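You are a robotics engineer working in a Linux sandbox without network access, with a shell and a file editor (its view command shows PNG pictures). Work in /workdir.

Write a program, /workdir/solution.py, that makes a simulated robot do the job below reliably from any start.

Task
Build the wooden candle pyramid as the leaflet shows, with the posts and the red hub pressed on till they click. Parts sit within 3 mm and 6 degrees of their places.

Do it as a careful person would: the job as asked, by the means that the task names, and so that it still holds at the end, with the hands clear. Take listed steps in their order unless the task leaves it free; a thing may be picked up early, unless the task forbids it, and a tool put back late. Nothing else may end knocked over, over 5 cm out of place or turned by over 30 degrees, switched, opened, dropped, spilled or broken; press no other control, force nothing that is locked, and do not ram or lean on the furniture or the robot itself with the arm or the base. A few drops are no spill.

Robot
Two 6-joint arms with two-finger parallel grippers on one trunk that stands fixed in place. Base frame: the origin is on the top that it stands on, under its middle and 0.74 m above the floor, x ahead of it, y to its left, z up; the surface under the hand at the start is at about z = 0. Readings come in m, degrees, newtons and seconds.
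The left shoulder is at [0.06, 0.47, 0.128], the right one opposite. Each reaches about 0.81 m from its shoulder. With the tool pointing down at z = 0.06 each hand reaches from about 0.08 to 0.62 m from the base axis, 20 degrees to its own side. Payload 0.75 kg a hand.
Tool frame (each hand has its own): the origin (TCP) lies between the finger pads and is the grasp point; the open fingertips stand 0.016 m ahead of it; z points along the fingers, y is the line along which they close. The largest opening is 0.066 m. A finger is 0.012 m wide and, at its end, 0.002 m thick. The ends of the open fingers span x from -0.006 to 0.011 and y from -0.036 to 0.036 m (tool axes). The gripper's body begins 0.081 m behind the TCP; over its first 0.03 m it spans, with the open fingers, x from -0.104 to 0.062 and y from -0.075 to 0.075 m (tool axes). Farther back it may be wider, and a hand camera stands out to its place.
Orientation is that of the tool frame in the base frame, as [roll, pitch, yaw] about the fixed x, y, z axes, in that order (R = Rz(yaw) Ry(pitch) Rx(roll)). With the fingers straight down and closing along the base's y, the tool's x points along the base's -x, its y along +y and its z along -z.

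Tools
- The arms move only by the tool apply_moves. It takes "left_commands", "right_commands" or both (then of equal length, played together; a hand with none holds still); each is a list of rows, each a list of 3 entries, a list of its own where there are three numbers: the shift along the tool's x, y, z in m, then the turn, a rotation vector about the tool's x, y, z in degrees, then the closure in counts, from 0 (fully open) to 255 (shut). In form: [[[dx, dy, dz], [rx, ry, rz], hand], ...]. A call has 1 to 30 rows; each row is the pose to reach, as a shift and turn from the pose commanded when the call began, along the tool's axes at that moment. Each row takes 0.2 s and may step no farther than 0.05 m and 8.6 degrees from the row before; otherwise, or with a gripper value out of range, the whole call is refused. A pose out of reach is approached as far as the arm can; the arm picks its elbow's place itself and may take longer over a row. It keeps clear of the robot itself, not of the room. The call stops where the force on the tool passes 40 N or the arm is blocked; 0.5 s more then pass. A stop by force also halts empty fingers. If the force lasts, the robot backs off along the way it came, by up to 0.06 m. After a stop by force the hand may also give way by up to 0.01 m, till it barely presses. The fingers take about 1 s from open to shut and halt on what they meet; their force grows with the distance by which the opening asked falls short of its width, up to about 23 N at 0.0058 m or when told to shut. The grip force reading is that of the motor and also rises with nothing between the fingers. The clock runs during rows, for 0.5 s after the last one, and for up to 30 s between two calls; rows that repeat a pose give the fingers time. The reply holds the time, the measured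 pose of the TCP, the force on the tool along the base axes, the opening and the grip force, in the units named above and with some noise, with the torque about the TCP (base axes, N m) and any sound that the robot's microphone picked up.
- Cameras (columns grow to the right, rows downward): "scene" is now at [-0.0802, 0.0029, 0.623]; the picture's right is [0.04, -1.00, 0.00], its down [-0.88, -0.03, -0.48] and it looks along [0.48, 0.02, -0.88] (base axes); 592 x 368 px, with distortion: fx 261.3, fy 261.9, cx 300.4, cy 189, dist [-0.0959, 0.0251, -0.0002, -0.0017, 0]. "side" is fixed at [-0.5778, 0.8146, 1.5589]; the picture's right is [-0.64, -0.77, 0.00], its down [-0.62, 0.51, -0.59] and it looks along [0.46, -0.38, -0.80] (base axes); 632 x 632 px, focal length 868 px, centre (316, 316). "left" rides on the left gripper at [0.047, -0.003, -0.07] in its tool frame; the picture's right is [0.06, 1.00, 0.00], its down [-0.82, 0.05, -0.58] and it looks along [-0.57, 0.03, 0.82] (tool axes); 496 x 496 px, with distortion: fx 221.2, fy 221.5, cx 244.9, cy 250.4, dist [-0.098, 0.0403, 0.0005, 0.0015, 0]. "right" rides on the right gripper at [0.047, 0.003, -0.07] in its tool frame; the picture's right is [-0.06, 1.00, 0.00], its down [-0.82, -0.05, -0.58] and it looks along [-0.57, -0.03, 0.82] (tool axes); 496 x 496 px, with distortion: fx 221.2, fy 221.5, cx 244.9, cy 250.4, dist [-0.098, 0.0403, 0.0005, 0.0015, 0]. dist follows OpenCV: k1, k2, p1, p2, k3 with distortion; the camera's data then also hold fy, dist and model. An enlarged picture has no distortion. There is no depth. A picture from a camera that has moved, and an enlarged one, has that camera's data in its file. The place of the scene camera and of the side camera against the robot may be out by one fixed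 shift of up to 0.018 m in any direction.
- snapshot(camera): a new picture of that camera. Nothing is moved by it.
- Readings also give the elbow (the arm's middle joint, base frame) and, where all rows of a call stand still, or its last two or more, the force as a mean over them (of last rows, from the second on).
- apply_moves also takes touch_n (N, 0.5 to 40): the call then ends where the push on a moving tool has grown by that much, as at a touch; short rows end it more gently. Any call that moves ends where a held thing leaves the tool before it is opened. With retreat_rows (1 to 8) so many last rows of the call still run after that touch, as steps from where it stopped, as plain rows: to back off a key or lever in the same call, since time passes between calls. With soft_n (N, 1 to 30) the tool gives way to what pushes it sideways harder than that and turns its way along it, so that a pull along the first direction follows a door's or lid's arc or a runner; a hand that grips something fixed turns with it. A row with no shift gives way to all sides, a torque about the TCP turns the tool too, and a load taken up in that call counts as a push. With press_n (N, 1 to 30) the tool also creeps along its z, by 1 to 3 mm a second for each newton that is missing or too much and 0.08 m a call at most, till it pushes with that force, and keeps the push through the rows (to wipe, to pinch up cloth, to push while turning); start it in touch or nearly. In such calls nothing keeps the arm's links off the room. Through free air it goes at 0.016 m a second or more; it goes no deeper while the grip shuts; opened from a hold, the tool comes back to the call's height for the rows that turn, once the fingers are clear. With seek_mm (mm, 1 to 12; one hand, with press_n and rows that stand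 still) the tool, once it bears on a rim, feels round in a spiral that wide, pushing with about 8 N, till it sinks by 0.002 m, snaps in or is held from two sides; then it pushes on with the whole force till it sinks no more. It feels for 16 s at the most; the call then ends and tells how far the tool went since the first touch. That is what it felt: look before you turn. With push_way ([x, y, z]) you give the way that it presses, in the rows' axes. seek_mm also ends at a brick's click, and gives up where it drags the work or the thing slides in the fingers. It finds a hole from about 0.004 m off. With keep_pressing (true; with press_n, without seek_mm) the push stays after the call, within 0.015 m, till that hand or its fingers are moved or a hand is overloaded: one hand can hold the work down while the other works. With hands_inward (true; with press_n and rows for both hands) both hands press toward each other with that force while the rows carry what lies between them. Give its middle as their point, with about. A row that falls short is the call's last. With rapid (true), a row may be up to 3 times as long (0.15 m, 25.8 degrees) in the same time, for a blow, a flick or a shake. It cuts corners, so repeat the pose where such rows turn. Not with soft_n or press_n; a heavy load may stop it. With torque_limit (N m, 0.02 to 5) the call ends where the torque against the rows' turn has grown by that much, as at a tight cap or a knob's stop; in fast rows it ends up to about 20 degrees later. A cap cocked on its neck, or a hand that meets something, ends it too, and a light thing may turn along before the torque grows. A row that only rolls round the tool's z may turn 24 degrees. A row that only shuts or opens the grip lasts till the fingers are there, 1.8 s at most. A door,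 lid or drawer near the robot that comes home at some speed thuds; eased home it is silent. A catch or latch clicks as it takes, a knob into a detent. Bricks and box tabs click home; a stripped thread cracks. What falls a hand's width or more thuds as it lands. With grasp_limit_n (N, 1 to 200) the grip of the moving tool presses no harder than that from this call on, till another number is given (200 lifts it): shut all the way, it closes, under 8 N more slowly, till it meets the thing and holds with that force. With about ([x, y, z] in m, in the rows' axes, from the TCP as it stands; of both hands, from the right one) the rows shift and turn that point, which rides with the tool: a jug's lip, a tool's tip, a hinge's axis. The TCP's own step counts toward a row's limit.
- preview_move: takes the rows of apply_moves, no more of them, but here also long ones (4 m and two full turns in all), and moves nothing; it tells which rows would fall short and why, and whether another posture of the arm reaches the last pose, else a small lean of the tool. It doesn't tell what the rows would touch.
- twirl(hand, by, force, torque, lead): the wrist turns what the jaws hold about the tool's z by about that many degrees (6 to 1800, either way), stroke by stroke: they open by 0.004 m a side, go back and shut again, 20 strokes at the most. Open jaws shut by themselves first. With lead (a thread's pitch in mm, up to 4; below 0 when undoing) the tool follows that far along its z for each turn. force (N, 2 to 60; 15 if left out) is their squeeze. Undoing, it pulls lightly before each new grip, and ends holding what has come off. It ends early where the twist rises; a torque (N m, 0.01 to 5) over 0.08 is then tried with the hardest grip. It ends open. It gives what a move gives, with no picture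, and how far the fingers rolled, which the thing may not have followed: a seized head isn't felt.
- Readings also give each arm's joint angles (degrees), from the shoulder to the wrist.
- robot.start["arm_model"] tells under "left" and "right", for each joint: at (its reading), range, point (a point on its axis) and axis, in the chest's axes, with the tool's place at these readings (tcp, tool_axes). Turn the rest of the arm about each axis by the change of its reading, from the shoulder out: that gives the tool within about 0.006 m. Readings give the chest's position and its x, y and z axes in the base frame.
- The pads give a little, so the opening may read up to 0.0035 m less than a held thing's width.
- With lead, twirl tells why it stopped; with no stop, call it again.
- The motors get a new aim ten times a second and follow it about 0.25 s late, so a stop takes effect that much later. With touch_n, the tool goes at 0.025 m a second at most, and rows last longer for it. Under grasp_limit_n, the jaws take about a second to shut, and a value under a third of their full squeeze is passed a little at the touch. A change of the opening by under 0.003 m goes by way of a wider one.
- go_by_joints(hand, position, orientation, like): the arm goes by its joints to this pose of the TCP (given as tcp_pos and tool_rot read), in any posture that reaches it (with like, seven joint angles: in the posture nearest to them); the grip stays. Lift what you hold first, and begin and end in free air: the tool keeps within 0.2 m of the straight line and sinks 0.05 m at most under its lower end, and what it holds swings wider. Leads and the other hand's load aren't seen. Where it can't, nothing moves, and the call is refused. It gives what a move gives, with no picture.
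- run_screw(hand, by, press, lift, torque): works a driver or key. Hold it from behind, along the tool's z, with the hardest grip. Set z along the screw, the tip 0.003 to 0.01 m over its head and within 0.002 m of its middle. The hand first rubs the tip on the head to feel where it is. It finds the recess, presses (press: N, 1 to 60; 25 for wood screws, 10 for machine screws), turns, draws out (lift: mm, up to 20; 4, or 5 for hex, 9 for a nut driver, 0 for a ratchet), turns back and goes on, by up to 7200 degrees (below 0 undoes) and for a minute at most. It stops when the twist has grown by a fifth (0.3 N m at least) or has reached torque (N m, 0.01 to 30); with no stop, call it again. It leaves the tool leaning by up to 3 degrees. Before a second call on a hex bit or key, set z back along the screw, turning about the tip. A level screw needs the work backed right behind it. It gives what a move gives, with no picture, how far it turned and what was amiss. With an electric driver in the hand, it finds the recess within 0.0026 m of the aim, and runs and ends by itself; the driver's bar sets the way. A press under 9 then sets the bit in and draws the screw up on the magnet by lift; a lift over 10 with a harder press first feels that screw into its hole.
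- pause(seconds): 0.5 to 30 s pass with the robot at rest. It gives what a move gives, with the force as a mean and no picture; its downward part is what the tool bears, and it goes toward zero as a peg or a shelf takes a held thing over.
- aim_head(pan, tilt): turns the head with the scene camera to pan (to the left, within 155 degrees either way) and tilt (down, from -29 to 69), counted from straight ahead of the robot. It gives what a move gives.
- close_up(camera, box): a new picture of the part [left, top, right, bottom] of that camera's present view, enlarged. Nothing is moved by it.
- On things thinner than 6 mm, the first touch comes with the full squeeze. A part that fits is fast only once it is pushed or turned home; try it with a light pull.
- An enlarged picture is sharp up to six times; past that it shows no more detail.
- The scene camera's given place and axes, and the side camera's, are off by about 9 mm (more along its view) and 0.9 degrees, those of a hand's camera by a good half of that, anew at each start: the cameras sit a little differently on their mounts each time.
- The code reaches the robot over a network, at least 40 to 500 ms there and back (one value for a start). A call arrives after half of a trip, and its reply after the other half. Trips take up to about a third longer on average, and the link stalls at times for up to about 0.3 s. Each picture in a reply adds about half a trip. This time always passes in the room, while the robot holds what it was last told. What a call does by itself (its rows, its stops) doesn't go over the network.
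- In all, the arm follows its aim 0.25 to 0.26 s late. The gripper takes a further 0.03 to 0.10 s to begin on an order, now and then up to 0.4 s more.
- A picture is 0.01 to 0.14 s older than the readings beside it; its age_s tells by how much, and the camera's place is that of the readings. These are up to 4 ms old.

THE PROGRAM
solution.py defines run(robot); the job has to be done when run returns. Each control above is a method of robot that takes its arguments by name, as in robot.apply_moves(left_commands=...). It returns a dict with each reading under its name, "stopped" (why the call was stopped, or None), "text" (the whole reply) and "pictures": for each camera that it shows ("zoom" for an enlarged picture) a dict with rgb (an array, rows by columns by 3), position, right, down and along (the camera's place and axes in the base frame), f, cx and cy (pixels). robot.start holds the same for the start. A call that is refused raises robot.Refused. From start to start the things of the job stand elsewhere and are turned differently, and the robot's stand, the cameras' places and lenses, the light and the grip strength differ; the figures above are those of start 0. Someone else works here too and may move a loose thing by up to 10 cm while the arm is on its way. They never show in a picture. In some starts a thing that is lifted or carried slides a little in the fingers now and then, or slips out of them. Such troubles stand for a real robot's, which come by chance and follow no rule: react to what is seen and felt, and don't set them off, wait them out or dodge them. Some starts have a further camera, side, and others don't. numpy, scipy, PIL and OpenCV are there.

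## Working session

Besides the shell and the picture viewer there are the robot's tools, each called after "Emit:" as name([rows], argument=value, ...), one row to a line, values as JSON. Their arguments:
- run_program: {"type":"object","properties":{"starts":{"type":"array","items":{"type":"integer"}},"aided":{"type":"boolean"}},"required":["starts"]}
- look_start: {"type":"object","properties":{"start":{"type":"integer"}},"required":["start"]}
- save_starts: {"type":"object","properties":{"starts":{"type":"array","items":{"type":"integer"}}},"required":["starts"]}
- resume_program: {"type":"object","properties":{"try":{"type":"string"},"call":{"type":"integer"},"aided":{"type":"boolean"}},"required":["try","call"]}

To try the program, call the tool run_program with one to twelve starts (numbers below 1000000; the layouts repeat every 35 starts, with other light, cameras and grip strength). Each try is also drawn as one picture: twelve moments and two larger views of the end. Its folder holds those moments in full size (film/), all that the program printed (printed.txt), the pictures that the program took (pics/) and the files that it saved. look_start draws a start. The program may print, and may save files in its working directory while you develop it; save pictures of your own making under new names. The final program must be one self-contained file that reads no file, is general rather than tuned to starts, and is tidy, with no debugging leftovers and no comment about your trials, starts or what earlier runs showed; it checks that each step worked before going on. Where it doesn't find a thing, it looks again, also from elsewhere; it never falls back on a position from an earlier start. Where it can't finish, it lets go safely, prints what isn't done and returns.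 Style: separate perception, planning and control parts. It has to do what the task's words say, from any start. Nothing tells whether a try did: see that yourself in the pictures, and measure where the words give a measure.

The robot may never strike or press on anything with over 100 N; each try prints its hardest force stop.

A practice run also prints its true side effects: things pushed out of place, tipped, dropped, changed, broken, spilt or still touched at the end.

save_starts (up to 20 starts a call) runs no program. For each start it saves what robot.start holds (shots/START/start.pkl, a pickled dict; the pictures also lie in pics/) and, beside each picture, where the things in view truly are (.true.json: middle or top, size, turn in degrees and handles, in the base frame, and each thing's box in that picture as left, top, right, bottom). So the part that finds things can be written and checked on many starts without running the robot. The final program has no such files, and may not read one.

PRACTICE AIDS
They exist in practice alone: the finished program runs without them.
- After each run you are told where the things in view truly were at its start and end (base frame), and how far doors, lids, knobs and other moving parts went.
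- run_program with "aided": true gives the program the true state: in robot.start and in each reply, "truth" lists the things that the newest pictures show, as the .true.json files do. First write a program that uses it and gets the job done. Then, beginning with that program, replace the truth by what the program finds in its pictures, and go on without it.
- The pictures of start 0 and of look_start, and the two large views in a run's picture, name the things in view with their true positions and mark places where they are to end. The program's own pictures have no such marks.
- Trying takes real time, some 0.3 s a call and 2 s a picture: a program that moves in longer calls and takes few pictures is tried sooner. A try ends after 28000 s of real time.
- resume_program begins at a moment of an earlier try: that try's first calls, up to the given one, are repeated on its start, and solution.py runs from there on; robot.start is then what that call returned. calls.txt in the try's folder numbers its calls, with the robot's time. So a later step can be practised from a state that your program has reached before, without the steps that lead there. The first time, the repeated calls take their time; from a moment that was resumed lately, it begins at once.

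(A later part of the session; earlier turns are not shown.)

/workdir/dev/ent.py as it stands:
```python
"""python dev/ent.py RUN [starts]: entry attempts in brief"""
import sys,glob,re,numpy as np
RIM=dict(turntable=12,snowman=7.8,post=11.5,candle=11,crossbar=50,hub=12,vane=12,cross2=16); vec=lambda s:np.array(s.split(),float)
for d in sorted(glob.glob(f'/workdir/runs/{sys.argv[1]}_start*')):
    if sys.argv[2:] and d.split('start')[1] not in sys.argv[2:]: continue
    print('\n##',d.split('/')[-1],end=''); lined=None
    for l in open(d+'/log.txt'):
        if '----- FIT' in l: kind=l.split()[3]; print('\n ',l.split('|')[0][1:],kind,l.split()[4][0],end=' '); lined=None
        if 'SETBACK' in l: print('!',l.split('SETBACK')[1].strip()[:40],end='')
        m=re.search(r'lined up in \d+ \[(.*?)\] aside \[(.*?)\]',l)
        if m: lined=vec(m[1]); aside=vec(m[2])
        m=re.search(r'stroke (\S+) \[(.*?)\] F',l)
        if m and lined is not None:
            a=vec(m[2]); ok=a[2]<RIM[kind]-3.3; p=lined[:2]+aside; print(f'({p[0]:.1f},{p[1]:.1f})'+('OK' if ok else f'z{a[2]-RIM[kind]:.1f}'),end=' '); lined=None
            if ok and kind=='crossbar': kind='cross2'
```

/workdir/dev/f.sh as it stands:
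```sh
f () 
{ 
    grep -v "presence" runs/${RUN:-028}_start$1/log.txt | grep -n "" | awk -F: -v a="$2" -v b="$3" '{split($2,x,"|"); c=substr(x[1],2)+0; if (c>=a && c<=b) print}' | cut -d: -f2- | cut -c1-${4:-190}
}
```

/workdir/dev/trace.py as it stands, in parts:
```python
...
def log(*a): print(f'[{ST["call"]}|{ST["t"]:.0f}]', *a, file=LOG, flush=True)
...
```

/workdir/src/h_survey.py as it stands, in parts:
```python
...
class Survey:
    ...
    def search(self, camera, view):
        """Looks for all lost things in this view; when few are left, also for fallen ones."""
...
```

View /tmp/m.png

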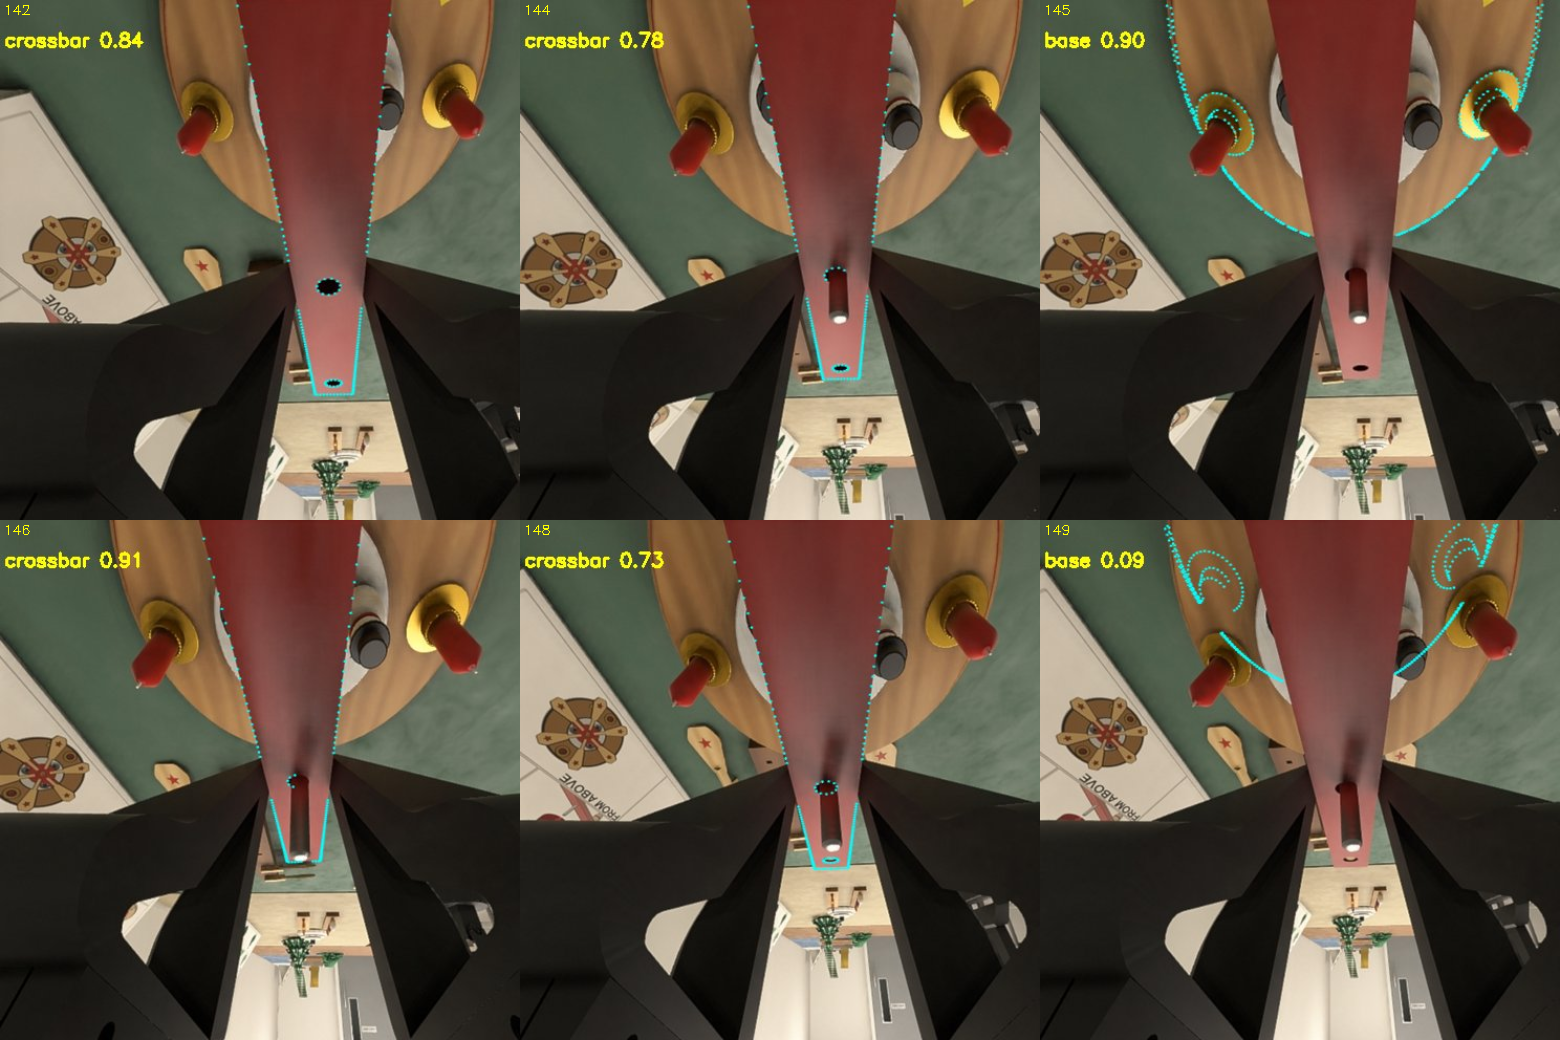

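```bash
cd /workdir; cat > /tmp/cb.py <<'E'
import glob,re,sys
for d in sorted(glob.glob('runs/03[0-2]_start*')+glob.glob('runs/029_start*')):
    L=[l for l in open(d+'/log.txt') if 'presence' not in l and 'approach off' not in l]
    on=False; out=[]
    for l in L:
        if '----- FIT crossbar' in l: on=True; out.append('FIT '+l.split('crossbar')[1][:6])
        elif '===== PICK' in l or 'SET DOWN' in l: on=False
        if on:
            if 'stroke' in l:
                m=re.search(r'stroke (\S+) \[(.*?)\] F \[(.*?)\]',l)
                if m:
                    v=list(map(float,m[2].split()))
                    if v[2]<30: out.append('(%.1f %.1f z%.1f y%.1f F%.0f)'%(v[0],v[1],v[2],v[5],float(m[3].split()[2])))
            if 'LEFT' in l: out.append('L'+l.split('seated')[-1].strip()[:45])
            if 'SETBACK' in l: out.append('!!'+l.split('SETBACK')[1].strip()[:30])
    print(d[5:],' '.join(out)[:330])
E
python /tmp/cb.py
```

```text
029_start0 FIT  left  (0.1 0.5 z8.1 y-0.1 F3) (0.1 0.5 z0.7 y-0.1 F4) L[ 0.9   0.92  0.03 -0.58  0.01 -0.14]
029_start1 FIT  right (-0.2 0.5 z10.2 y0.1 F3) (0.6 0.3 z0.3 y-0.0 F10) L[ 0.31  0.27  0.68 -0.09  0.14 -0.06]
029_start14 FIT  left  (0.1 0.0 z11.4 y-0.3 F2) (0.8 -0.5 z0.4 y-0.3 F8) L[ 0.02  0.35 -0.08 -0.3  -0.22 -0.36]
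029_start18 FIT  right (-0.1 0.0 z10.5 y-0.1 F3) (1.0 -0.3 z0.2 y-0.1 F10) L[ 0.26  0.57 -0.24 -0.28  0.12 -0.16]
029_start19 FIT  right (-0.4 -0.3 z10.4 y0.1 F3) (0.6 -0.2 z0.5 y0.1 F6) L[ 0.23 -0.18  0.14 -0.35 -0.01 -0.  ]
029_start2 FIT  left  (-0.4 0.2 z6.2 y0.1 F2) (-0.3 0.3 z0.1 y0.1 F6) L[-0.32  0.58  0.   -0.37 -0.11  0.08]
029_start3 FIT  right (1.5 0.3 z10.1 y0.1 F3) (1.8 0.6 z0.0 y0.0 F9) L[ 0.5  -0.69  0.4   0.19 -0.06 -0.02]
029_start4 FIT  left  (1.2 -0.0 z10.5 y-0.0 F3) (1.4 0.3 z0.5 y-0.2 F9) L[-0.64  1.21  0.67 -0.34 -0.03 -0.02]
029_start5 FIT  left  (0.1 0.7 z8.9 y0.0 F2) (0.8 0.7 z0.3 y-0.1 F10) L[-0.47  0.22  0.24 -0.3   0.15 -0.07]
029_start7 FIT  left  (-0.4 0.2 z8.9 y-0.0 F3) (0.2 0.3 z-0.1 y-0.1 F8) L[-0.41  0.   -0.19  0.13  0.04 -0.21]
029_start8 FIT  right (-0.8 -0.2 z9.4 y-0.1 F3) (-0.6 -0.2 z-0.2 y-0.0 F6) L[ 0.12 -0.85  0.25  0.55 -0.   -0.04]
029_start9 FIT  left  (0.3 0.1 z10.4 y-0.1 F3) (1.0 -0.1 z1.0 y-0.1 F8) L[-0.67 -0.08  0.63  0.08 -0.2  -0.09]
030_start35 FIT  left  (-0.1 0.4 z7.8 y0.0 F4) (-0.1 0.3 z0.9 y-0.0 F6) L[-0.35 -0.13 -0.05  0.04  0.09 -0.06]
030_start37 FIT  left  (1.7 -0.7 z15.7 y0.1 F14) (-0.1 -0.4 z10.8 y0.0 F3) (0.1 -0.4 z-0.0 y0.1 F10) L[-1.   -0.4  -0.22  0.22 -0.09 -0.01]
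030_start39 FIT  left  (-0.6 -0.5 z11.1 y0.1 F4) (0.7 -0.2 z1.0 y0.1 F7) (1.0 -0.1 z1.0 y-0.1 F9) (1.2 0.1 z0.9 y-0.1 F14) L[ 0.6  -0.89  0.44  0.33  0.14 -0.  ]
030_start41 FIT  left  (0.3 -0.2 z9.2 y-0.0 F2) (0.4 -0.5 z0.6 y-0.1 F11) L[-0.05 -0.17  0.25  0.05  0.   -0.01]
030_start42 FIT  left  (0.8 -0.4 z9.7 y-0.2 F4) (1.2 -0.6 z1.0 y-0.3 F10) L[-0.75 -0.21  0.24  0.11  0.03 -0.24]
030_start44 FIT  left  (0.3 -0.3 z8.6 y-0.1 F3) (0.5 -0.4 z0.6 y-0.1 F7) L[-0.5  -0.27  0.3   0.19 -0.19 -0.26]
030_start45 FIT  left  (0.2 -0.5 z10.2 y0.1 F3) (0.1 -0.3 z0.1 y-0.0 F7) L[ 0.06  0.15 -0.35  0.14 -0.19 -0.09]
030_start46 FIT  right (0.4 0.5 z10.7 y0.0 F4) (0.8 0.5 z0.1 y0.2 F6) L[-0.84  0.65  0.13 -0.35 -0.12  0.05]
030_start48 FIT  left  (-0.7 0.7 z10.9 y0.0 F3) (0.0 0.4 z0.7 y0.0 F6) L[ 0.74 -0.15  0.68  0.03  0.12  0.07]
030_start50 FIT  left  (0.6 -0.4 z9.9 y0.1 F3) (0.3 -0.3 z-0.3 y0.1 F11) L[-0.16  0.43 -0.09 -0.28 -0.12  0.14]
030_start51 FIT  right (-0.6 1.2 z12.0 y-0.1 F4) (-0.1 1.2 z0.5 y-0.1 F10) L[-0.19  0.89  0.45 -0.61  0.08 -0.05]
030_start52 FIT  left  (-0.1 0.8 z10.9 y0.3 F4) (0.9 0.6 z-0.3 y0.3 F8) L[-0.36  0.12 -0.44 -0.22  0.2   0.27]
031_start35 FIT  left  (0.0 0.6 z10.4 y0.0 F4) (0.2 0.7 z0.1 y0.1 F6) L[-0.2   0.41  0.32 -0.22  0.08  0.1 ]
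031_start36 
031_start38 FIT  right (-0.1 -0.9 z10.2 y0.0 F3) (0.3 -0.6 z-0.3 y0.1 F8) L[-0.28  0.36  0.19 -0.1  -0.19  0.01]
031_start40 FIT  left  (0.2 -0.4 z9.2 y-0.2 F3) (0.5 -0.3 z0.3 y-0.1 F10) L[ 0.42 -0.27 -0.12  0.06  0.12 -0.05]
031_start43 FIT  right (0.2 -0.8 z11.5 y0.1 F2) (0.9 -1.0 z-0.1 y-0.0 F7) L[-0.41  0.01  0.43 -0.08 -0.02 -0.08]
031_start44 FIT  left  (-0.6 -0.7 z10.6 y-0.2 F3) (-0.4 -0.2 z0.6 y-0.2 F8) L[-0.45  0.18  0.27  0.   -0.18 -0.24]
031_start46 FIT  right (1.9 2.7 z15.6 y0.3 F12) (1.2 0.9 z10.1 y0.1 F4) (1.6 1.2 z-0.0 y0.1 F10) L[ 0.22  0.18  0.31 -0.04 -0.03 -0.02]
031_start47 FIT  left  (-0.8 -0.1 z10.4 y-0.0 F3) (-0.8 -0.0 z-0.2 y-0.1 F8) L[ 0.27 -0.52 -0.17  0.33  0.18 -0.16]
031_start48 FIT  left  (0.3 0.5 z9.4 y-0.1 F2) (0.7 0.4 z-0.0 y0.1 F8) L[ 1.19  0.39  0.16  0.08  0.1  -0.04]
031_start49 FIT  left  (-0.9 0.4 z11.9 y-0.1 F4) (0.2 0.1 z0.1 y-0.1 F8) L[ 0.03 -0.08  0.01  0.09 -0.09 -0.02]
031_start53 FIT  left  (-0.1 0.6 z11.1 y-0.1 F2) (-0.1 0.5 z-0.2 y0.0 F4) L[ 0.27 -0.29 -0.1  -0.25  0.32  0.04]
031_start54 FIT  right (0.3 -0.0 z9.6 y-0.2 F3) (-0.2 -0.2 z-0.5 y-0.0 F4) L[ 0.21  0.41 -0.12 -0.05  0.08  0.21]
032_start36 FIT  right (0.3 0.3 z10.6 y-0.1 F4) (0.5 0.4 z0.8 y-0.2 F12) L[ 0.86  0.26  0.82 -0.13  0.23 -0.13]
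032_start49 FIT  left  (0.7 -0.2 z14.7 y-0.0 F12) (-0.7 0.4 z9.7 y-0.0 F2) (0.5 0.6 z0.7 y-0.0 F3) L[ 0.25  0.24  0.02 -0.2  -0.06 -0.02]
032_start70 FIT  left  (0.2 -1.1 z10.5 y-0.1 F2) (0.9 -1.0 z0.3 y0.0 F11) L[ 0.71  0.83  0.28 -0.5   0.07  0.06]
032_start72 FIT  left  (0.9 0.8 z11.8 y0.0 F4) (1.6 0.1 z0.1 y0.1 F9) L[-0.17 -0.48 -0.06  0.28  0.31  0.07]
032_start73 FIT  right (0.5 0.9 z8.7 y-0.1 F1) (0.2 1.2 z0.9 y0.1 F10) L[-0.4  -0.16  0.35  0.02 -0.2  -0.03]
032_start75 FIT  left  (0.0 -0.3 z12.8 y-0.2 F3) (2.1 0.4 z15.9 y0.1 F9) (-0.4 -0.6 z12.1 y-0.1 F3) (0.9 -0.8 z0.2 y-0.2 F10) L[-0.09 -0.76 -0.24  0.41  0.35 -0.11]
032_start77 FIT  left  !!stopped in row 8 (left hand):  FIT  right (0.9 -0.4 z15.2 y0.2 F12) (0.7 -0.2 z15.2 y0.2 F13) (0.6 0.1 z14.9 y-0.2 F13) (0.6 0.3 z15.0 y0.1 F10) (2.1 1.2 z15.7 y-0.0 F11) (0.8 -0.3 z15.2 y-0.4 F15) (-0.9 -0.1 z10.4 y0.1 F2) (-0.7 0.1 z-0.1 y0.1 F6) L[ 0.84 -0.62  0.02  0.39  0.18  0.01]
032_start78 FIT  right (0.5 0.5 z9.3 y0.4 F4) (1.6 0.8 z8.2 y0.5 F16) (2.0 0.8 z8.1 y0.6 F17) (2.3 0.9 z8.0 y0.5 F18) (2.5 1.0 z7.9 y0.5 F21) !!the crossbar did not go home FIT  right !!the base is not where it was FIT  right (1.3 1.0 z15.4 y0.3 F13) (1.9 -0.2 z15.5 y-0.2 F13) (2.1 0.4 z16.0 y0.0 F12) (1.3 0.7 z15.6 y0.4 F12) (2.6 -0.7 z16.
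032_start80 FIT  left  (0.7 0.1 z9.9 y-0.1 F3) (1.0 0.3 z-0.0 y-0.0 F10) L[-0.93  0.29 -0.21  0.09 -0.12 -0.09]
032_start82 FIT  left  (-0.0 0.4 z9.5 y0.1 F3) (0.1 0.6 z0.1 y0.1 F13) L[-0.35  0.44 -0.42 -0.22  0.28 -0.04]
032_start85 FIT  left  (-0.0 0.0 z9.9 y-0.2 F3) (0.2 0.0 z0.2 y-0.1 F7) L[-0.36  0.3  -0.16 -0.07 -0.23 -0.13]
032_start88 FIT  left  (0.5 -0.3 z9.4 y-0.1 F3) (-0.3 -0.1 z-0.9 y-0.1 F7) L[ 0.5  -0.02  0.1   0.15  0.32  0.03]
```

```bash
cd /workdir; python dev/ent.py 032 72 77 | cut -c1-260; cat src/g_eyes.py
```

```text
## 032_start72
  60 turntable r (0.2,-0.2)z-0.4 (-1.1,0.1)OK 
  96 snowman l (-0.5,-0.4)OK 
  119 snowman r (-0.9,-0.7)z-2.7 (-0.6,0.1)z-1.1 (-1.4,-0.5)z-2.4 (-2.0,1.1)z-1.6 (1.4,-1.0)z-1.3 (-2.1,-2.1)OK 
  211 snowman l (-1.0,0.2)OK 
  236 post r (-0.2,-0.1)OK 
  258 post r (-0.6,0.4)OK 
  280 candle r (0.3,-0.5)z-2.5 (-0.2,0.3)OK 
  313 candle r (-0.3,0.3)OK ! the candle did not go home
  357 crossbar l (0.6,0.6)OK (-0.1,0.9)OK 
  394 hub r (-0.1,0.3)OK 
  417 vane l (-0.4,0.0)OK 
  468 vane r (-0.3,0.6)OK 
  511 vane l (-0.7,-0.1)OK 
  556 vane l (-0.6,-0.2)OK 
  598 vane l (0.3,0.3)OK 
  644 vane l (-0.4,-0.0)OK 
## 032_start77
  59 turntable r (-0.3,0.0)OK 
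  86 snowman r (-0.0,-0.3)z1.6 (-1.0,-0.1)OK 
  127 snowman l (-1.3,0.6)OK 
  153 snowman l (-2.0,-0.9)OK 
  184 post r (-0.8,0.1)OK 
  212 post r (-1.2,0.7)OK 
  247 candle l (0.5,0.7)OK 
  276 candle l (-0.4,-0.7)z-1.0 (-0.1,-1.8)z-2.0 (0.5,-0.4)z-3.2 (-0.5,-0.6)z-0.9 (-1.7,-1.2)z-1.0 (1.2,-1.0)z-3.2 (-0.3,0.8)z-0.8 (0.5,-3.0)z-0.9 ! the candle would not go in
  359 candle l (-2.2,-0.7)z-0.5 (-1.9,0.8)z-0.5 (0.0,-1.9)OK 
  403 crossbar l ! stopped in row 8 (left hand): the held t! the crossbar is not where it was
  451 crossbar r (0.0,-0.0)OK (-0.4,-0.3)z-0.8 (-0.4,-0.4)z-0.8 (-0.2,0.6)z-1.1 (1.3,-0.1)z-1.0 (-0.2,1.3)z-0.3 (0.7,-0.9)z-0.8 (-1.7,-0.4)OK 
  537 hub r (-0.4,-0.2)OK 
  562 vane r (-0.4,-0.5)z0.1 (-0.3,0.7)OK 
  594 vane l (-0.6,0.2)OK 
  643 vane l (0.0,-0.1)OK 
  690 vane l (0.5,0.5)OK 
  740 vane l (0.2,0.1)OK 
  789 vane l (-0.5,0.6)OK 


# ======================================================================================
# Perception: taking pictures and measuring known things in them
# ======================================================================================

def camera_frame(picture):
    left, _, right = np.linalg.svd(np.c_[picture['right'], picture['down'], picture['along']])
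    return pose(left @ right, 1000 * np.array(picture['position']))


class Camera(Body):
    def __init__(self, belief, name, picture):
        super().__init__(belief)
        self.name, self.palette = name, Palette(picture['rgb'], 3.5 if name in SIDES else 4.2)
        self.size = np.array(picture['rgb'].shape[1::-1])
        self.lens = np.array([[picture['f'], 0, picture['cx']], [0, picture.get('fy', picture['f']), picture['cy']], [0, 0, 1]])
        self.distortion = np.array(picture.get('dist', np.zeros(5)), float)

    def box_round(self, points, margin, zoom=6):
        """The part of the picture, in its proportions, that shows these points of the world."""
        seen = carry(inverse(self.world()), points)
        seen = np.c_[np.clip(seen[:, :2] / seen[:, 2:].clip(10), -1.3, 1.3), np.ones(len(seen))]
        pixels = cv2.projectPoints(seen, np.zeros(3), np.zeros(3), self.lens, self.distortion)[0][:, 0]
        low, high = np.clip(pixels.min(0) - margin, 0, self.size), np.clip(pixels.max(0) + margin, 0, self.size)
        size = self.size * np.clip(((high - low) / self.size).max(), min(1 / zoom, 1), 1)
        corner = np.clip((low + high - size) / 2, 0, self.size - size)
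        return [int(value) for value in (*corner, *(corner + size))]


class Eyes:
    """Measures things with the cameras and corrects the belief."""

    FINEST, CLEAR = 0.2, 0.72

    def __init__(self, rig, scene):
        self.rig, self.belief, self.scene = rig, rig.belief, scene

    def take(self, camera, box):
        picture = self.rig.call('close_up', camera=camera.name, box=box)['pictures']['zoom']
        if camera.name in self.rig.hands:
            self.rig.hands[camera.name].follow(camera_frame(picture) @ inverse(camera.link))
        else:
            camera.link = camera_frame(picture)
        return View(picture, camera.palette)

    def frame(self, camera, bodies, slack=0):
        """A close-up of these things, with room for the doubt about them."""
        points = np.vstack([carry(body.world(), body.kind.cloud) for body in bodies])
        zoom = 6
        for body in bodies:
            frame, spread, _ = self.belief.between(camera, body)
            scale = norm(carry(frame, body.kind.solid.bounds()[0])) / camera.lens[0, 0]
            slack = max(slack, 2.5 * np.sqrt(np.diag(spread)[:3].max()) / scale)
            zoom = min(zoom, scale / self.FINEST)
        return self.take(camera, camera.box_round(points, 8 + slack, zoom))

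    def others(self, camera, *without):
        """All else that may show or hide something, in the camera's frame."""
        hand, eye = self.rig.hands.get(camera.name), inverse(camera.world())
        shapes = self.scene.shapes(hand, *without) + (hand.shapes()[:1] if hand else [])
        return [(solid, eye @ frame) for solid, frame in shapes]

    def fit(self, camera, view, body, change=np.eye(4)):
        """The best fit near where the thing is believed to be after this change."""
        prior, spread, _ = self.belief.between(camera, body)
        steps = adjoint(inverse(change))
        prior, spread = prior @ change, steps @ spread @ steps.T + Belief.MODEL_ERROR
        sight = (view, body.kind.solid, self.others(camera, body))
        best = Fit([sight], prior, spread)
        start = best_shift(sight, prior, spread)
        if norm(start[:3, 3] - best.frame[:3, 3]) > 1.5:
            best = max(best, Fit([sight], prior, spread, start), key=Fit.merit)
        best.change = change
        return best

    def measure(self, camera, view, body, changes=(np.eye(4),)):
        """Fits the thing near where it is believed to be, or may have slid. Gives the fit; None if it is not there."""
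        fit = max((self.fit(camera, view, body, change) for change in changes), key=Fit.merit)
        if fit.support < self.CLEAR and body.slack is not None:
            firm = self.belief.spread.copy()
            body.loosen(*body.slack)
            loose = max((self.fit(camera, view, body, change) for change in changes), key=Fit.merit)
            if loose.trusted() and loose.support > fit.support + 0.1:
                fit = loose
            else:
                self.belief.spread = firm
        if not fit.trusted():
            return None
        body.change(fit.change)
        self.belief.learn(camera, body, fit.frame, fit.information, fit.pull)
        return fit

    def look(self, camera, body):
        """Takes a picture of a thing and measures it; if it rides round on another, that one first."""
        if not self.scene.rides(body):
            return self.measure(camera, self.frame(camera, [body]), body)
        self.scene.right_rotor()
        view = self.frame(camera, [body, body.parent])
        self.measure_turning(camera, view, body.parent)
        return self.measure(camera, view, body)

    def glance(self, camera, bodies):
        """Takes in what one picture shows clearly of these things."""
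        view = self.frame(camera, bodies)
        for body in bodies:
            fit = self.fit(camera, view, body)
            if fit.trusted() and fit.support > self.CLEAR:
                self.belief.learn(camera, body, fit.frame, fit.information, fit.pull)

    def measure_turning(self, camera, view, body):
        """Measures a thing that may have turned about its axis by any angle."""
        prior, frame = self.belief.between(camera, body)[0], self.fit(camera, view, body).frame
        missed = [thing.kind for thing in self.scene.lost() if body.parent]
        seats = [seat for seat in self.scene.seats
                 if seat.parent is body and seat.kind in RIDERS and (seat.part or seat.kind in missed)]
        dial = Dial(view, body.kind, frame @ spin(-difference(prior, frame)[5]), self.others(camera, *self.scene.family(body)))
        angle, lead = dial.read(seats)
        body.change(spin(angle))
        body.loosen((0.1, 0.1, 0.1, 0.2, 0.2, 3 if lead > 20 else 10))
        return self.measure(camera, view, body)

    def find_mount(self, hand):
        """Finds where the camera sits on the hand from the fingers, seen at two openings."""
        sights = []
        for gap in (26, 56):
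            hand.set_gap(gap)
            view = self.take(hand.camera, [int(side) for side in hand.camera.size.take([0, 1, 0, 1]) * (0.22, 0.2, 0.78, 0.76)])
            sights.append((view, make_fingers(hand.gap, False), ()))
        prior = start = inverse(hand.camera.link)
        for reach, step, width in ((18, 2, 6), (2, 0.5, 3)):
            offsets = grid(*[np.arange(-reach, reach + step, step)] * 3)
            scores = sum(Outline(view, solid, start).scan(offsets, width) for view, solid, _ in sights)
            start = moved(start, offsets[scores.argmax()])
        fit = Fit(sights, prior, np.diag(np.square([7, 7, 7, 0.6, 0.6, 0.6])), start)
        if fit.support > 0.45:
            hand.camera.put(hand, prior @ inverse(fit.frame), (0.15, 0.15, 0.2, 0.1, 0.1, 0.1))
        return fit.support > 0.45


class Dial:
    """Finds how far a thing has turned about its axis, by drawing it at every angle and comparing the colours.

    Evidence is the area, in square mm, by which a drawing agrees better with the picture."""

    ANGLES = np.arange(0, 360, 3)

    def __init__(self, view, kind, frame, others):
        self.view, self.kind, self.frame, self.others = view, kind, frame, others

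    def evidence(self, kind, local, angles, backdrop):
        """For each angle: what is gained by drawing a thing at this place, turned so, over the backdrop."""
        view, points = self.view, carry(local, kind.cloud)
        middle = Z * (points[:, 2].min() + points[:, 2].max()) / 2
        radius, middle = np.linalg.norm(points - middle, axis=1).max(), carry(self.frame, middle)
        stride = max(1.0, view.focal / norm(middle) * min(radius / 50, 2))
        pixels = grid(*(np.arange(2, size - 2, stride) for size in view.size))
        pixels = pixels[np.linalg.norm(np.cross(view.rays(pixels), middle), axis=1) < radius]
        rays = view.rays(pixels)
        depth, stuff = cast_all(backdrop, rays)[:2]
        before, gains = view.like(stuff, pixels), []
        for angle in angles:
            far, material = cast_all([(kind.solid, self.frame @ spin(angle) @ local)], rays)[:2]
            gains.append((view.like(material, pixels) - before)[far < depth].sum())
        return np.array(gains) * (stride * norm(middle) / view.focal) ** 2

    def read(self, seats):
        """The likeliest angle, given that these seats are or may be filled, and its lead over the average."""
        scores = self.evidence(self.kind, np.eye(4), self.ANGLES[self.ANGLES < self.kind.period], self.others)
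        scores = np.resize(scores, len(self.ANGLES))
        if seats:
            local = spin(-yaw_of(seats[0].frame)) @ seats[0].frame
            rider = self.evidence(seats[0].kind, local, self.ANGLES, self.others + [(self.kind.solid, self.frame)])
            for seat in seats:
                scores += np.roll(rider.clip(-100 if seat.part else 0), -round(yaw_of(seat.frame) / 3))
        best = (scores - 0.3 * np.abs(wrap(self.ANGLES))).argmax()
        return wrap(self.ANGLES[best]), scores[best] - scores.mean()


def best_shift(sight, frame, spread):
    """The frame, shifted within its doubt to where the colours along the outline agree best."""
    view, solid, others = sight
    outline = Outline(view, solid, frame, others)
    sizes, axes = np.linalg.eigh(frame[:3, :3] @ spread[:3, :3] @ frame[:3, :3].T)
    middle, radius = solid.bounds()
    middle = carry(frame, middle)
    across = np.maximum(np.linalg.norm(np.cross(axes.T, unit(middle)), axis=1), radius / norm(middle))
    stride = max(1.5 * outline.scale, (np.sqrt(sizes.clip(0)) * across).max() / 6)
    counts = (3 * np.sqrt(sizes.clip(0)) * across / stride).astype(int)
    offsets = grid(*(np.arange(-count, count + 1) for count in counts)) * (stride / across) @ axes.T
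    return moved(frame, offsets[outline.scan(offsets, max(2, stride / outline.scale)).argmax()])
```

```bash
cd /workdir; . dev/f.sh; export RUN=032; f 77 268 375 200 | grep -v "approach off\|glide\|base ok"
```

```text
[270|554]   fit 101 left candle ok sup 0.97 n 236 sur 1.4 [-0.28 -0.88  0.21 -0.12 -0.02 -3.62]
[272|556]   fit 102 left candle ok sup 0.90 n 232 sur 1.0 [-0.24 -0.27  0.18  0.02 -0.05  0.3 ]
[273|558]   grasp miss [-1.31  1.04 -1.1   0.07  0.54  0.1 ] F [-1.3 13.6  0.4] gap 31.8 q [-87.  54.  47.  -2.  39.   2.]
[276|562]   fit 103 left candle ok sup 0.88 n 174 sur 1.3 [ 0.77 -0.97  0.13 -0.86  0.58  0.23]
[276|562]   in hand [-1.19 -0.23 -1.09 -0.22  1.3   0.63] F [-0.1 -2.1 -4.5] gap 12.7 q [-87.  52.  43.  -2.  45.   2.]
[276|562] ----- FIT candle left [406.2  37.1  18.1] yaw -15 tilt 0.1
[276|562] travel left to [407.  40. 101.] [-39.  31.  78. -41.  60.  84.] room 25.0 23.1
[278|570]   fit 104 left candle ok sup 0.96 n 166 sur 0.8 [ 0.17 -0.05 -0.08  0.02 -0.25 -0.  ]
[280|573]   fit 106 left candle ok sup 0.85 n 165 sur 0.4 [ 0.04 -0.01 -0.07  0.17 -0.04  0.01]
[281|573]   head says [-0.03  0.01  0.02  0.01 -0.02] 0.92/239 0.36/24
[285|582]   lined up in 6 [-0.39  0.26  1.33  0.1  -0.12 -0.  ] aside [-0.05 -0.94]
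[286|584]   stroke -11.8 [ 0.22 -1.77  9.98 -0.42 -0.23 -0.  ] F [-1.7  2.2  8.8] gap 12.7 q [-39.  33.  81. -46.  56.  90.]
[288|586]   fit 108 left candle ok sup 0.92 n 163 sur 0.4 [-0.19  0.67 -0.01  1.1   0.32  0.01]
[290|588]   fit 110 left candle ok sup 0.79 n 165 sur 0.3 [ 0.04 -0.03 -0.    0.26 -0.    0.  ]
[291|588]   head says [-0.01  0.01  0.01  0.   -0.  ] 0.92/239 0.27/27
[300|606]   lined up in 11 [-0.05 -0.87  1.37  0.06  0.05  0.  ] aside [-0.06 -0.94]
[301|607]   stroke -11.9 [ 1.3  -1.88  8.96 -0.22 -0.45 -0.  ] F [ 0.5 -0.2  5. ] gap 12.7 q [-39.  32.  82. -48.  55.  92.]
[303|609]   fit 112 left candle ok sup 0.87 n 157 sur 0.3 [ 0.14  0.04  0.02  0.23 -0.23  0.01]
[305|612]   fit 114 left candle ok sup 0.84 n 163 sur 0.2 [ 0.02  0.04 -0.03  0.22  0.02 -0.  ]
[306|612]   head says [-0.02  0.01  0.01  0.   -0.01] 0.91/240 0.44/22
[312|624]   lined up in 8 [ 0.39  0.18 -0.45 -0.05 -0.09 -0.  ] aside [ 0.08 -0.54]
[313|626]   stroke -10.1 [ 1.76 -1.49  7.81 -0.38 -0.13 -0.  ] F [0.1 0.  2.9] gap 12.7 q [-38.  33.  82. -48.  56.  93.]
[315|628]   fit 116 left candle ok sup 0.90 n 157 sur 0.2 [ 0.07 -0.06 -0.01  0.1  -0.13  0.  ]
[317|631]   fit 118 left candle ok sup 0.89 n 163 sur 0.1 [ 0.02  0.03 -0.01  0.17  0.01 -0.  ]
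[318|631]   head says [-0.02  0.01  0.01  0.   -0.01] 0.91/240 0.29/24
[321|638]   lined up in 5 [ 0.32  0.1   0.87  0.03 -0.1  -0.  ] aside [-0.86 -0.66]
[322|639]   stroke -11.4 [-0.04 -1.34 10.14 -0.64 -0.13 -0.  ] F [0.9 1.2 9.2] gap 12.8 q [-38.  32.  83. -49.  55.  93.]
[324|641]   fit 120 left candle ok sup 0.93 n 159 sur 0.5 [-0.28  0.82  0.06  1.12  0.42  0.01]
[326|644]   fit 122 left candle ok sup 0.83 n 164 sur 0.4 [ 0.06  0.06 -0.01  0.42 -0.   -0.01]
[327|644]   head says [-0.01  0.01  0.01  0.   -0.  ] 0.92/240 0.22/24
[329|650]   lined up in 4 [-0.38 -0.01  0.89 -0.05  0.1   0.  ] aside [-1.28 -1.18]
[330|651]   stroke -11.4 [-0.35 -1.74  9.96 -0.53  0.15 -0.  ] F [-1.9  1.3  9.4] gap 12.8 q [-38.  32.  84. -51.  54.  94.]
[332|653]   fit 124 left candle ok sup 0.88 n 161 sur 0.3 [-0.07  0.57  0.05  0.83  0.08  0.01]
[334|656]   fit 126 left candle ok sup 0.86 n 168 sur 0.4 [ 0.06  0.07 -0.01  0.24 -0.02 -0.  ]
[335|656]   head says [-0.01  0.01  0.01  0.   -0.  ] 0.92/241 0.36/26
[341|667]   lined up in 8 [ 0.12  0.35  0.26 -0.    0.03  0.  ] aside [ 1.12 -1.38]
[342|669]   stroke -10.8 [ 1.57 -1.66  7.77 -0.25 -0.29 -0.  ] F [ 1.4 -0.6  3.5] gap 12.7 q [-38.  32.  85. -53.  53.  96.]
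[344|671]   fit 128 left candle ok sup 0.88 n 156 sur 0.2 [ 0.06 -0.08  0.    0.05 -0.13  0.  ]
[346|673]   fit 130 left candle ok sup 0.84 n 165 sur 0.2 [ 0.04  0.06  0.01  0.1  -0.05  0.  ]
[347|673]   head says [-0.01  0.01  0.01  0.   -0.  ] 0.91/240 0.22/24
[347|673]   lined up in 2 [ 0.22  0.02  2.41 -0.1  -0.05 -0.  ] aside [-0.55  0.82]
[348|677]   stroke -12.9 [ 1.51 -0.21 10.2  -0.72 -0.33 -0.  ] F [-2.8  2.3  8.6] gap 12.7 q [-37.  32.  85. -54.  54.  97.]
[350|679]   fit 132 left candle ok sup 0.89 n 162 sur 0.4 [-0.03  0.92  0.09  1.32  0.01  0.02]
[352|681]   fit 134 left candle ok sup 0.78 n 161 sur 0.2 [ 0.02  0.02 -0.    0.32  0.02 -0.  ]
[353|681]   head says [-0.01  0.01  0.    0.   -0.  ] 0.93/242 0.24/24
[355|687]   lined up in 4 [ 0.54 -0.47  1.52  0.26  0.08  0.  ] aside [ 0.   -2.55]
[356|689]   stroke -12.0 [ 0.27 -4.55 10.13 -0.36  0.2  -0.  ] F [-1.2  2.7  7.9] gap 12.7 q [-38.  32.  86. -55.  53.  97.]
[358|690]   fit 136 left candle ok sup 0.88 n 155 sur 0.1 [-0.03  0.22  0.02  0.36  0.03  0.  ]
[358|690] !!!!! SETBACK the candle would not go in
[359|693] ----- FIT candle left [406.1  37.9  18.1] yaw -45 tilt 0.1
[359|693] travel left to [409.  42. 100.] [-36.  47.  53. -45.  89. 104.] room 13.0 25.0
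[361|696]   fit 138 left candle ok sup 0.85 n 159 sur 0.4 [-0.07  0.17 -0.03  0.14  0.08  0.  ]
[363|699]   fit 140 left candle ok sup 0.78 n 157 sur 0.1 [-0.01 -0.   -0.01  0.18  0.02 -0.  ]
[364|699]   head says [-0.03  0.01  0.01  0.   -0.01] 0.91/239 0.65/31
[368|708]   lined up in 6 [-0.37  0.12 -1.69  0.19 -0.04  0.  ] aside [-1.85 -0.8 ]
[369|710]   stroke -8.8 [-2.14 -0.73 10.53 -0.04  0.3   0.  ] F [-2.8  4.7  8.1] gap 12.7 q [-36.  47.  57. -48.  85. 109.]
[371|712]   fit 142 left candle ok sup 0.81 n 152 sur 0.1 [-0.01  0.1   0.05  0.11 -0.01  0.  ]
[373|715]   fit 144 left candle ok sup 0.73 n 158 sur 0.1 [ 0.01  0.    0.    0.15  0.01 -0.  ]
[374|715]   head says [-0.02  0.01  0.01  0.   -0.01] 0.92/240 0.66/31
[375|719]   lined up in 3 [-0.6  -0.14  1.95 -0.01  0.06  0.  ] aside [-1.34  0.97]
```

```bash
cd /workdir; . dev/f.sh; export RUN=032; f 72 305 348 200 | grep -v "approach off\|base ok"; f 77 396 452 200 | grep -v "approach off\|base ok"
```

```text
[307|694]   fit 128 right candle ok sup 0.72/0.76 n 240 sur 0.7 [-1.19  1.41 -1.12  0.13 -0.21 -5.49]
[309|697]   fit 129 right candle ok sup 0.60/0.79 n 235 sur 0.8 [-0.09  1.3  -2.22 -0.35 -0.18  0.5 ]
[310|701]   grasp miss [-0.04 -0.78 -0.23  0.04 -0.26  0.31] F [ 1.9 -0.1  2.1] gap 31.7 q [ 40.  -0. 129.   8.  44. -48.]
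[312|706]   glide off by [-0.04  0.62  0.48]  F [ 0.6 -0.4 -5.3] gap 12.5 q [ 40.  -4. 126.   7.  51. -47.]
[313|706]   fit 130 right candle ok sup 0.83 n 144 sur 0.7 [-0.56 -1.09 -0.05 -0.37  0.45  0.  ]
[313|706]   in hand [-0.92 -0.03  0.16  0.16 -0.91  0.26] F [ 0.6 -0.4 -5.3] gap 12.5 q [ 41.  -4. 126.   7.  51. -46.]
[313|706] ----- FIT candle right [421.8  -0.3  18.2] yaw -30 tilt 0.2
[313|706] travel right to [422.   0. 100.] [53. 46. 44. -2. 79.  9.] room 25.0 13.3
[315|714]   fit 131 right candle ok sup 0.96 n 108 sur 0.5 [-0.01 -0.19 -0.05 -0.   -0.05  0.  ]
[317|718]   fit 133 right candle ok sup 0.70/0.73 n 95 sur 0.2 [ 0.26  0.58 -0.53  0.15 -0.18 -0.  ]
[318|718]   head says [-0.02 -0.02 -0.01  0.02 -0.01] 0.93/242 0.62/25
[319|726]   lined up in 3 [-0.12  0.08  2.    0.19 -0.13  0.  ] aside [-0.2   0.18]
[320|728]   stroke -12.5 [ 0.83  0.22  7.12  0.18 -0.33  0.  ] F [ 3.8  5.4 11.6] gap 12.5 q [53. 46. 49. -2. 74.  3.]
[321|729]   stroke -9.1 [ 0.95  0.1  -1.87  0.18 -0.23  0.  ] F [0.1 1.5 7.9] gap 12.5 q [53. 47. 50. -2. 73.  3.]
[322|729]   fit 135 right candle ok sup 0.82 n 46 sur 0.2 [ 0.01 -0.01 -0.06 -0.03  0.    0.  ]
[322|729] !!!!! SETBACK the candle did not go home
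[327|740]   fit 137 right candle ok sup 0.88 n 175 sur 0.8 [ 0.13  1.05 -1.25 -0.53  0.13  0.01]
[327|740]   LEFT candle seated [ 0.12  0.95 -1.2  -0.54  0.13  0.  ]
[327|740]   TRUTH [424.  -4.  46.] -86.0 0 believed [422.6   0.4  17. ] yaw -30 tilt 0.4
[328|740] travel right to [ 399. -422.  373.] [  8.  -8.  72.   0. 100.   0.] room 9.5 25.0
[329|750] ===== PICK crossbar left cost 8.5 grip 8 spare False at [143.3 313.8  -0. ] yaw 122 tilt 0.0 
[329|750] travel left to [149. 304.  63.] [-64. -39. 158.   3.  40.  -8.] room 25.0 21.1
[332|759]   fit 138 left crossbar ok sup 0.89 n 174 sur 3.3 [ 1.14  2.63 -1.02  0.19 -0.05  0.41]
[334|761]   fit 139 left crossbar ok sup 0.93 n 169 sur 1.5 [-0.01  0.35 -0.67  0.01  0.04  0.07]
[335|764]   grasp miss [ 0.37  0.67  0.83 -0.24  0.07  0.08] F [-0.9 -0.4  3. ] gap 40.2 q [-66. -24. 160.   8.  22. -14.]
[337|769]   glide off by [-0.62 -1.77 -0.43]  F [ 0.  -2.6 -5.8] gap 20.8 q [-65. -32. 157.   5.  34. -12.]
[338|769]   fit 140 left crossbar ok sup 0.98 n 144 sur 2.5 [-2.98 -0.61 -4.2  -0.29  6.05  0.38]
[338|769]   in hand [ 0.26  0.2  -0.53  0.33  6.03  0.42] F [ 0.  -2.6 -5.8] gap 20.8 q [-66. -33. 157.   5.  34. -13.]
[338|769] ----- SET DOWN crossbar [589.6 524.    0. ] yaw 180 tilt 0.0
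[338|769] travel left to [616. 524.  56.] [ 6. 36. 71. -2. 59.  8.] room 13.6 25.0
[341|783]   fit 141 left crossbar ok sup 0.79 n 145 sur 2.2 [-0.68  0.02 -0.78 -0.07  1.49  0.1 ]
[343|787]   stroke -10.2  F [0.1 0.2 6.5] gap 20.8 q [ 5. 40. 71.  0. 55.  5.]
[347|792]   fit 142 left crossbar ok sup 0.98 n 178 sur 0.5 [ 0.53 -0.11  1.1   0.05 -0.52 -0.21]
[347|792]   LEFT crossbar loose [589.7 525.1   2.5] yaw 180 tilt 0.5
[347|792]   TRUTH [599. 521.   6.] 179.0 0 believed [589.7 525.1   2.5] yaw 180 tilt 0.5
[348|792] ===== PICK crossbar left cost 1.9 grip 3 spare False at [589.7 525.1   2.5] yaw 180 tilt 0.5 
[348|792] travel left to [571. 525.  66.] [ 7. 24. 91. -3. 46.  9.] room 25.0 25.0
[397|758]   fit 153 left crossbar ok sup 0.92 n 204 sur 0.4 [ 0.23 -0.19  0.04 -0.01 -0.06 -0.01]
[399|761]   fit 154 left crossbar ok sup 0.94 n 191 sur 0.4 [ 0.03 -0.02 -0.15  0.   -0.03  0.01]
[400|764]   grasp miss [ 0.31 -0.04  1.22  0.17 -0.01 -0.11] F [0.  0.7 3.1] gap 39.6 q [ 10.  16. 110.  -5.  48.  28.]
[402|768]   glide off by [-2.65 -1.82  0.69]  F [ 0.6  0.2 -3.4] gap 21.4 q [ 10.  12. 108.  -5.  54.  27.]
[403|768]   fit 155 left crossbar ok sup 0.97 n 166 sur 1.2 [-0.44  0.99 -0.99  0.87 -0.12  0.08]
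[403|768]   in hand [ 0.41 -0.13  0.35 -0.68 -0.13  0.15] F [ 0.6  0.2 -3.4] gap 21.4 q [ 10.  12. 108.  -5.  55.  28.]
[403|768] ----- FIT crossbar left [323.6  37.3 121. ] yaw 90 tilt 0.1
[403|768] travel left to [323.  37. 219.] [-58.  28.  51.  -2.  96.  32.] room 25.0 25.0
[404|772]   TEXT ['stopped in row 8 (left hand): the held thing left the tool; the commanded pose is now the measured one'] stopped in row 8 (left hand): the held thing left the tool; the commanded po
[404|772] !!!!! SETBACK stopped in row 8 (left hand): the held thing left the tool; the commanded pose is now the measured one
[405|773]   FORGET crossbar [481.8 454.8  58.5] yaw 154 tilt 1.5
[406|773] travel left to [399. 422. 373.] [ -8.  -8.  72.   0. 100.   0.] room 25.0 25.0
[410|778]   in seat? cro 0.01
[412|778]   fit 157 scene crossbar ok sup 0.99 n 201 sur 1.0 [ 2.02 -0.15 -4.05 -0.82  6.56  0.24]
[412|778]   FOUND crossbar [459.1 500.6  10.9] yaw 150 tilt 89.2
[412|778] ===== PICK crossbar left cost 17.2 grip 39 spare True at [459.1 500.6  10.9] yaw 150 tilt 89.2 spot
[412|778] travel left to [464. 504.  72.] [  4.  15. 101.   1.  64.  34.] room 25.0 25.0
[415|795]   fit 158 left crossbar FAIL sup 0.45/0.53 n 260 sur 0.5 [-0.03  0.6   2.72 -1.59 -0.06 -0.2 ]
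[415|795]   FORGET crossbar [459.1 500.6  10.9] yaw 150 tilt 89.2
[417|795]   fit 159 left crossbar ok sup 1.00 n 152 sur 0.9 [ 2.59 -0.15  1.84 -2.49 -0.01 -0.26]
[417|795]   FOUND crossbar [394.  541.1  10.8] yaw 150 tilt 87.5
[417|795] !!!!! SETBACK the crossbar is not where it was
[418|795] ===== PICK crossbar left cost 17.3 grip 39 spare True at [394.  541.1  10.8] yaw 150 tilt 87.5 spot
[418|795] travel left to [397. 543.  72.] [ 11.   4. 117.   2.  58.  40.] room 25.0 25.0
[420|811]   fit 160 left crossbar ok sup 0.97 n 246 sur 0.6 [ 0.15  0.04 -0.18 -0.25  0.   -0.13]
[422|813]   fit 161 left crossbar ok sup 0.68/1.00 n 248 sur 0.4 [ 0.95 -0.92  0.51 -1.95 -0.02  0.27]
[423|817]   grasp miss [ 0.73 -0.   -0.6   2.14 -0.33  0.11] F [0.8 0.5 2.7] gap 28.0 q [ 12.   9. 120.  -0.  49.  42.]
[425|821]   glide off by [-1.44 -0.03 -1.41]  F [ 1.3 -0.3 -5.5] gap 11.4 q [ 12.   5. 118.  -1.  55.  43.]
[426|821]   fit 162 left crossbar ok sup 1.00 n 137 sur 0.6 [-0.07 -0.29 -0.59  0.41 -0.05 -0.03]
[426|821]   in hand [ 1.    0.15 -0.44  1.85 -0.39  0.16] F [ 1.3 -0.3 -5.5] gap 11.4 q [ 12.   5. 118.  -1.  55.  43.]
[426|821] ----- SET DOWN crossbar [182.6 -18.    8.4] yaw 120 tilt 50.0
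[426|821] travel left to [178. -22.  60.] [-89.  47.  56.  33.  96. -31.] room 25.0 25.0
[429|836]   fit 163 left crossbar ok sup 0.99 n 135 sur 0.5 [-0.06 -0.26 -0.06  0.2  -0.08 -0.08]
[431|840]   stroke -7.7  F [-0.5  1.   2.8] gap 11.3 q [-89.  50.  58.  31.  92. -31.]
[433|842]   FORGET crossbar [181.9 -18.    8.5] yaw 120 tilt 50.3
[435|844] travel left to [399. 422. 373.] [ -8.  -8.  72.   0. 100.   0.] room 12.3 25.0
[439|854]   in seat? cro 0.01
[441|854]   fit 165 scene crossbar ok sup 0.98 n 207 sur 0.4 [ 0.5   0.43  0.02 -0.    0.    2.7 ]
[441|854]   FOUND crossbar [182.2 -19.9   0. ] yaw 120 tilt 0.0
[441|854] ===== PICK crossbar right cost 3.6 grip 3 spare False at [182.2 -19.9   0. ] yaw 120 tilt 0.0 
[441|854] travel right to [192. -36.  63.] [ 66.  18. 101.  21.  51. -66.] room 25.0 25.0
[444|869]   fit 166 right crossbar ok sup 0.97 n 203 sur 0.3 [ 0.19 -0.02 -0.06 -0.    0.02  0.01]
[446|871]   fit 167 right crossbar ok sup 0.99 n 189 sur 0.8 [ 0.06 -0.26 -0.08  0.02  0.02  0.02]
[448|875]   grasp miss [ 1.1   2.06  2.59 -0.07  0.03  0.04] F [-0.2 -1.1  0.7] gap 40.2 q [ 67.  23. 102.  23.  46. -68.]
[450|879]   glide off by [ 0.17 -1.43 -2.03]  F [-0.2 -0.3 -5.1] gap 21.4 q [ 67.  20. 100.  21.  52. -65.]
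[451|879]   fit 168 right crossbar ok sup 0.94 n 165 sur 3.4 [-0.33  3.83 -0.81  1.69  0.12 -0.12]
[451|879]   in hand [ 1.19  0.27  1.86  1.17  0.02 -0.66] F [-0.2 -0.3 -5.1] gap 21.4 q [ 67.  20.  99.  21.  52. -65.]
[451|879] ----- FIT crossbar right [323.5  37.2 121. ] yaw 90 tilt 0.1
[451|879] travel right to [323.  33. 217.] [ 59.  32.  47.   9.  83. -31.] room 25.0 25.0
```

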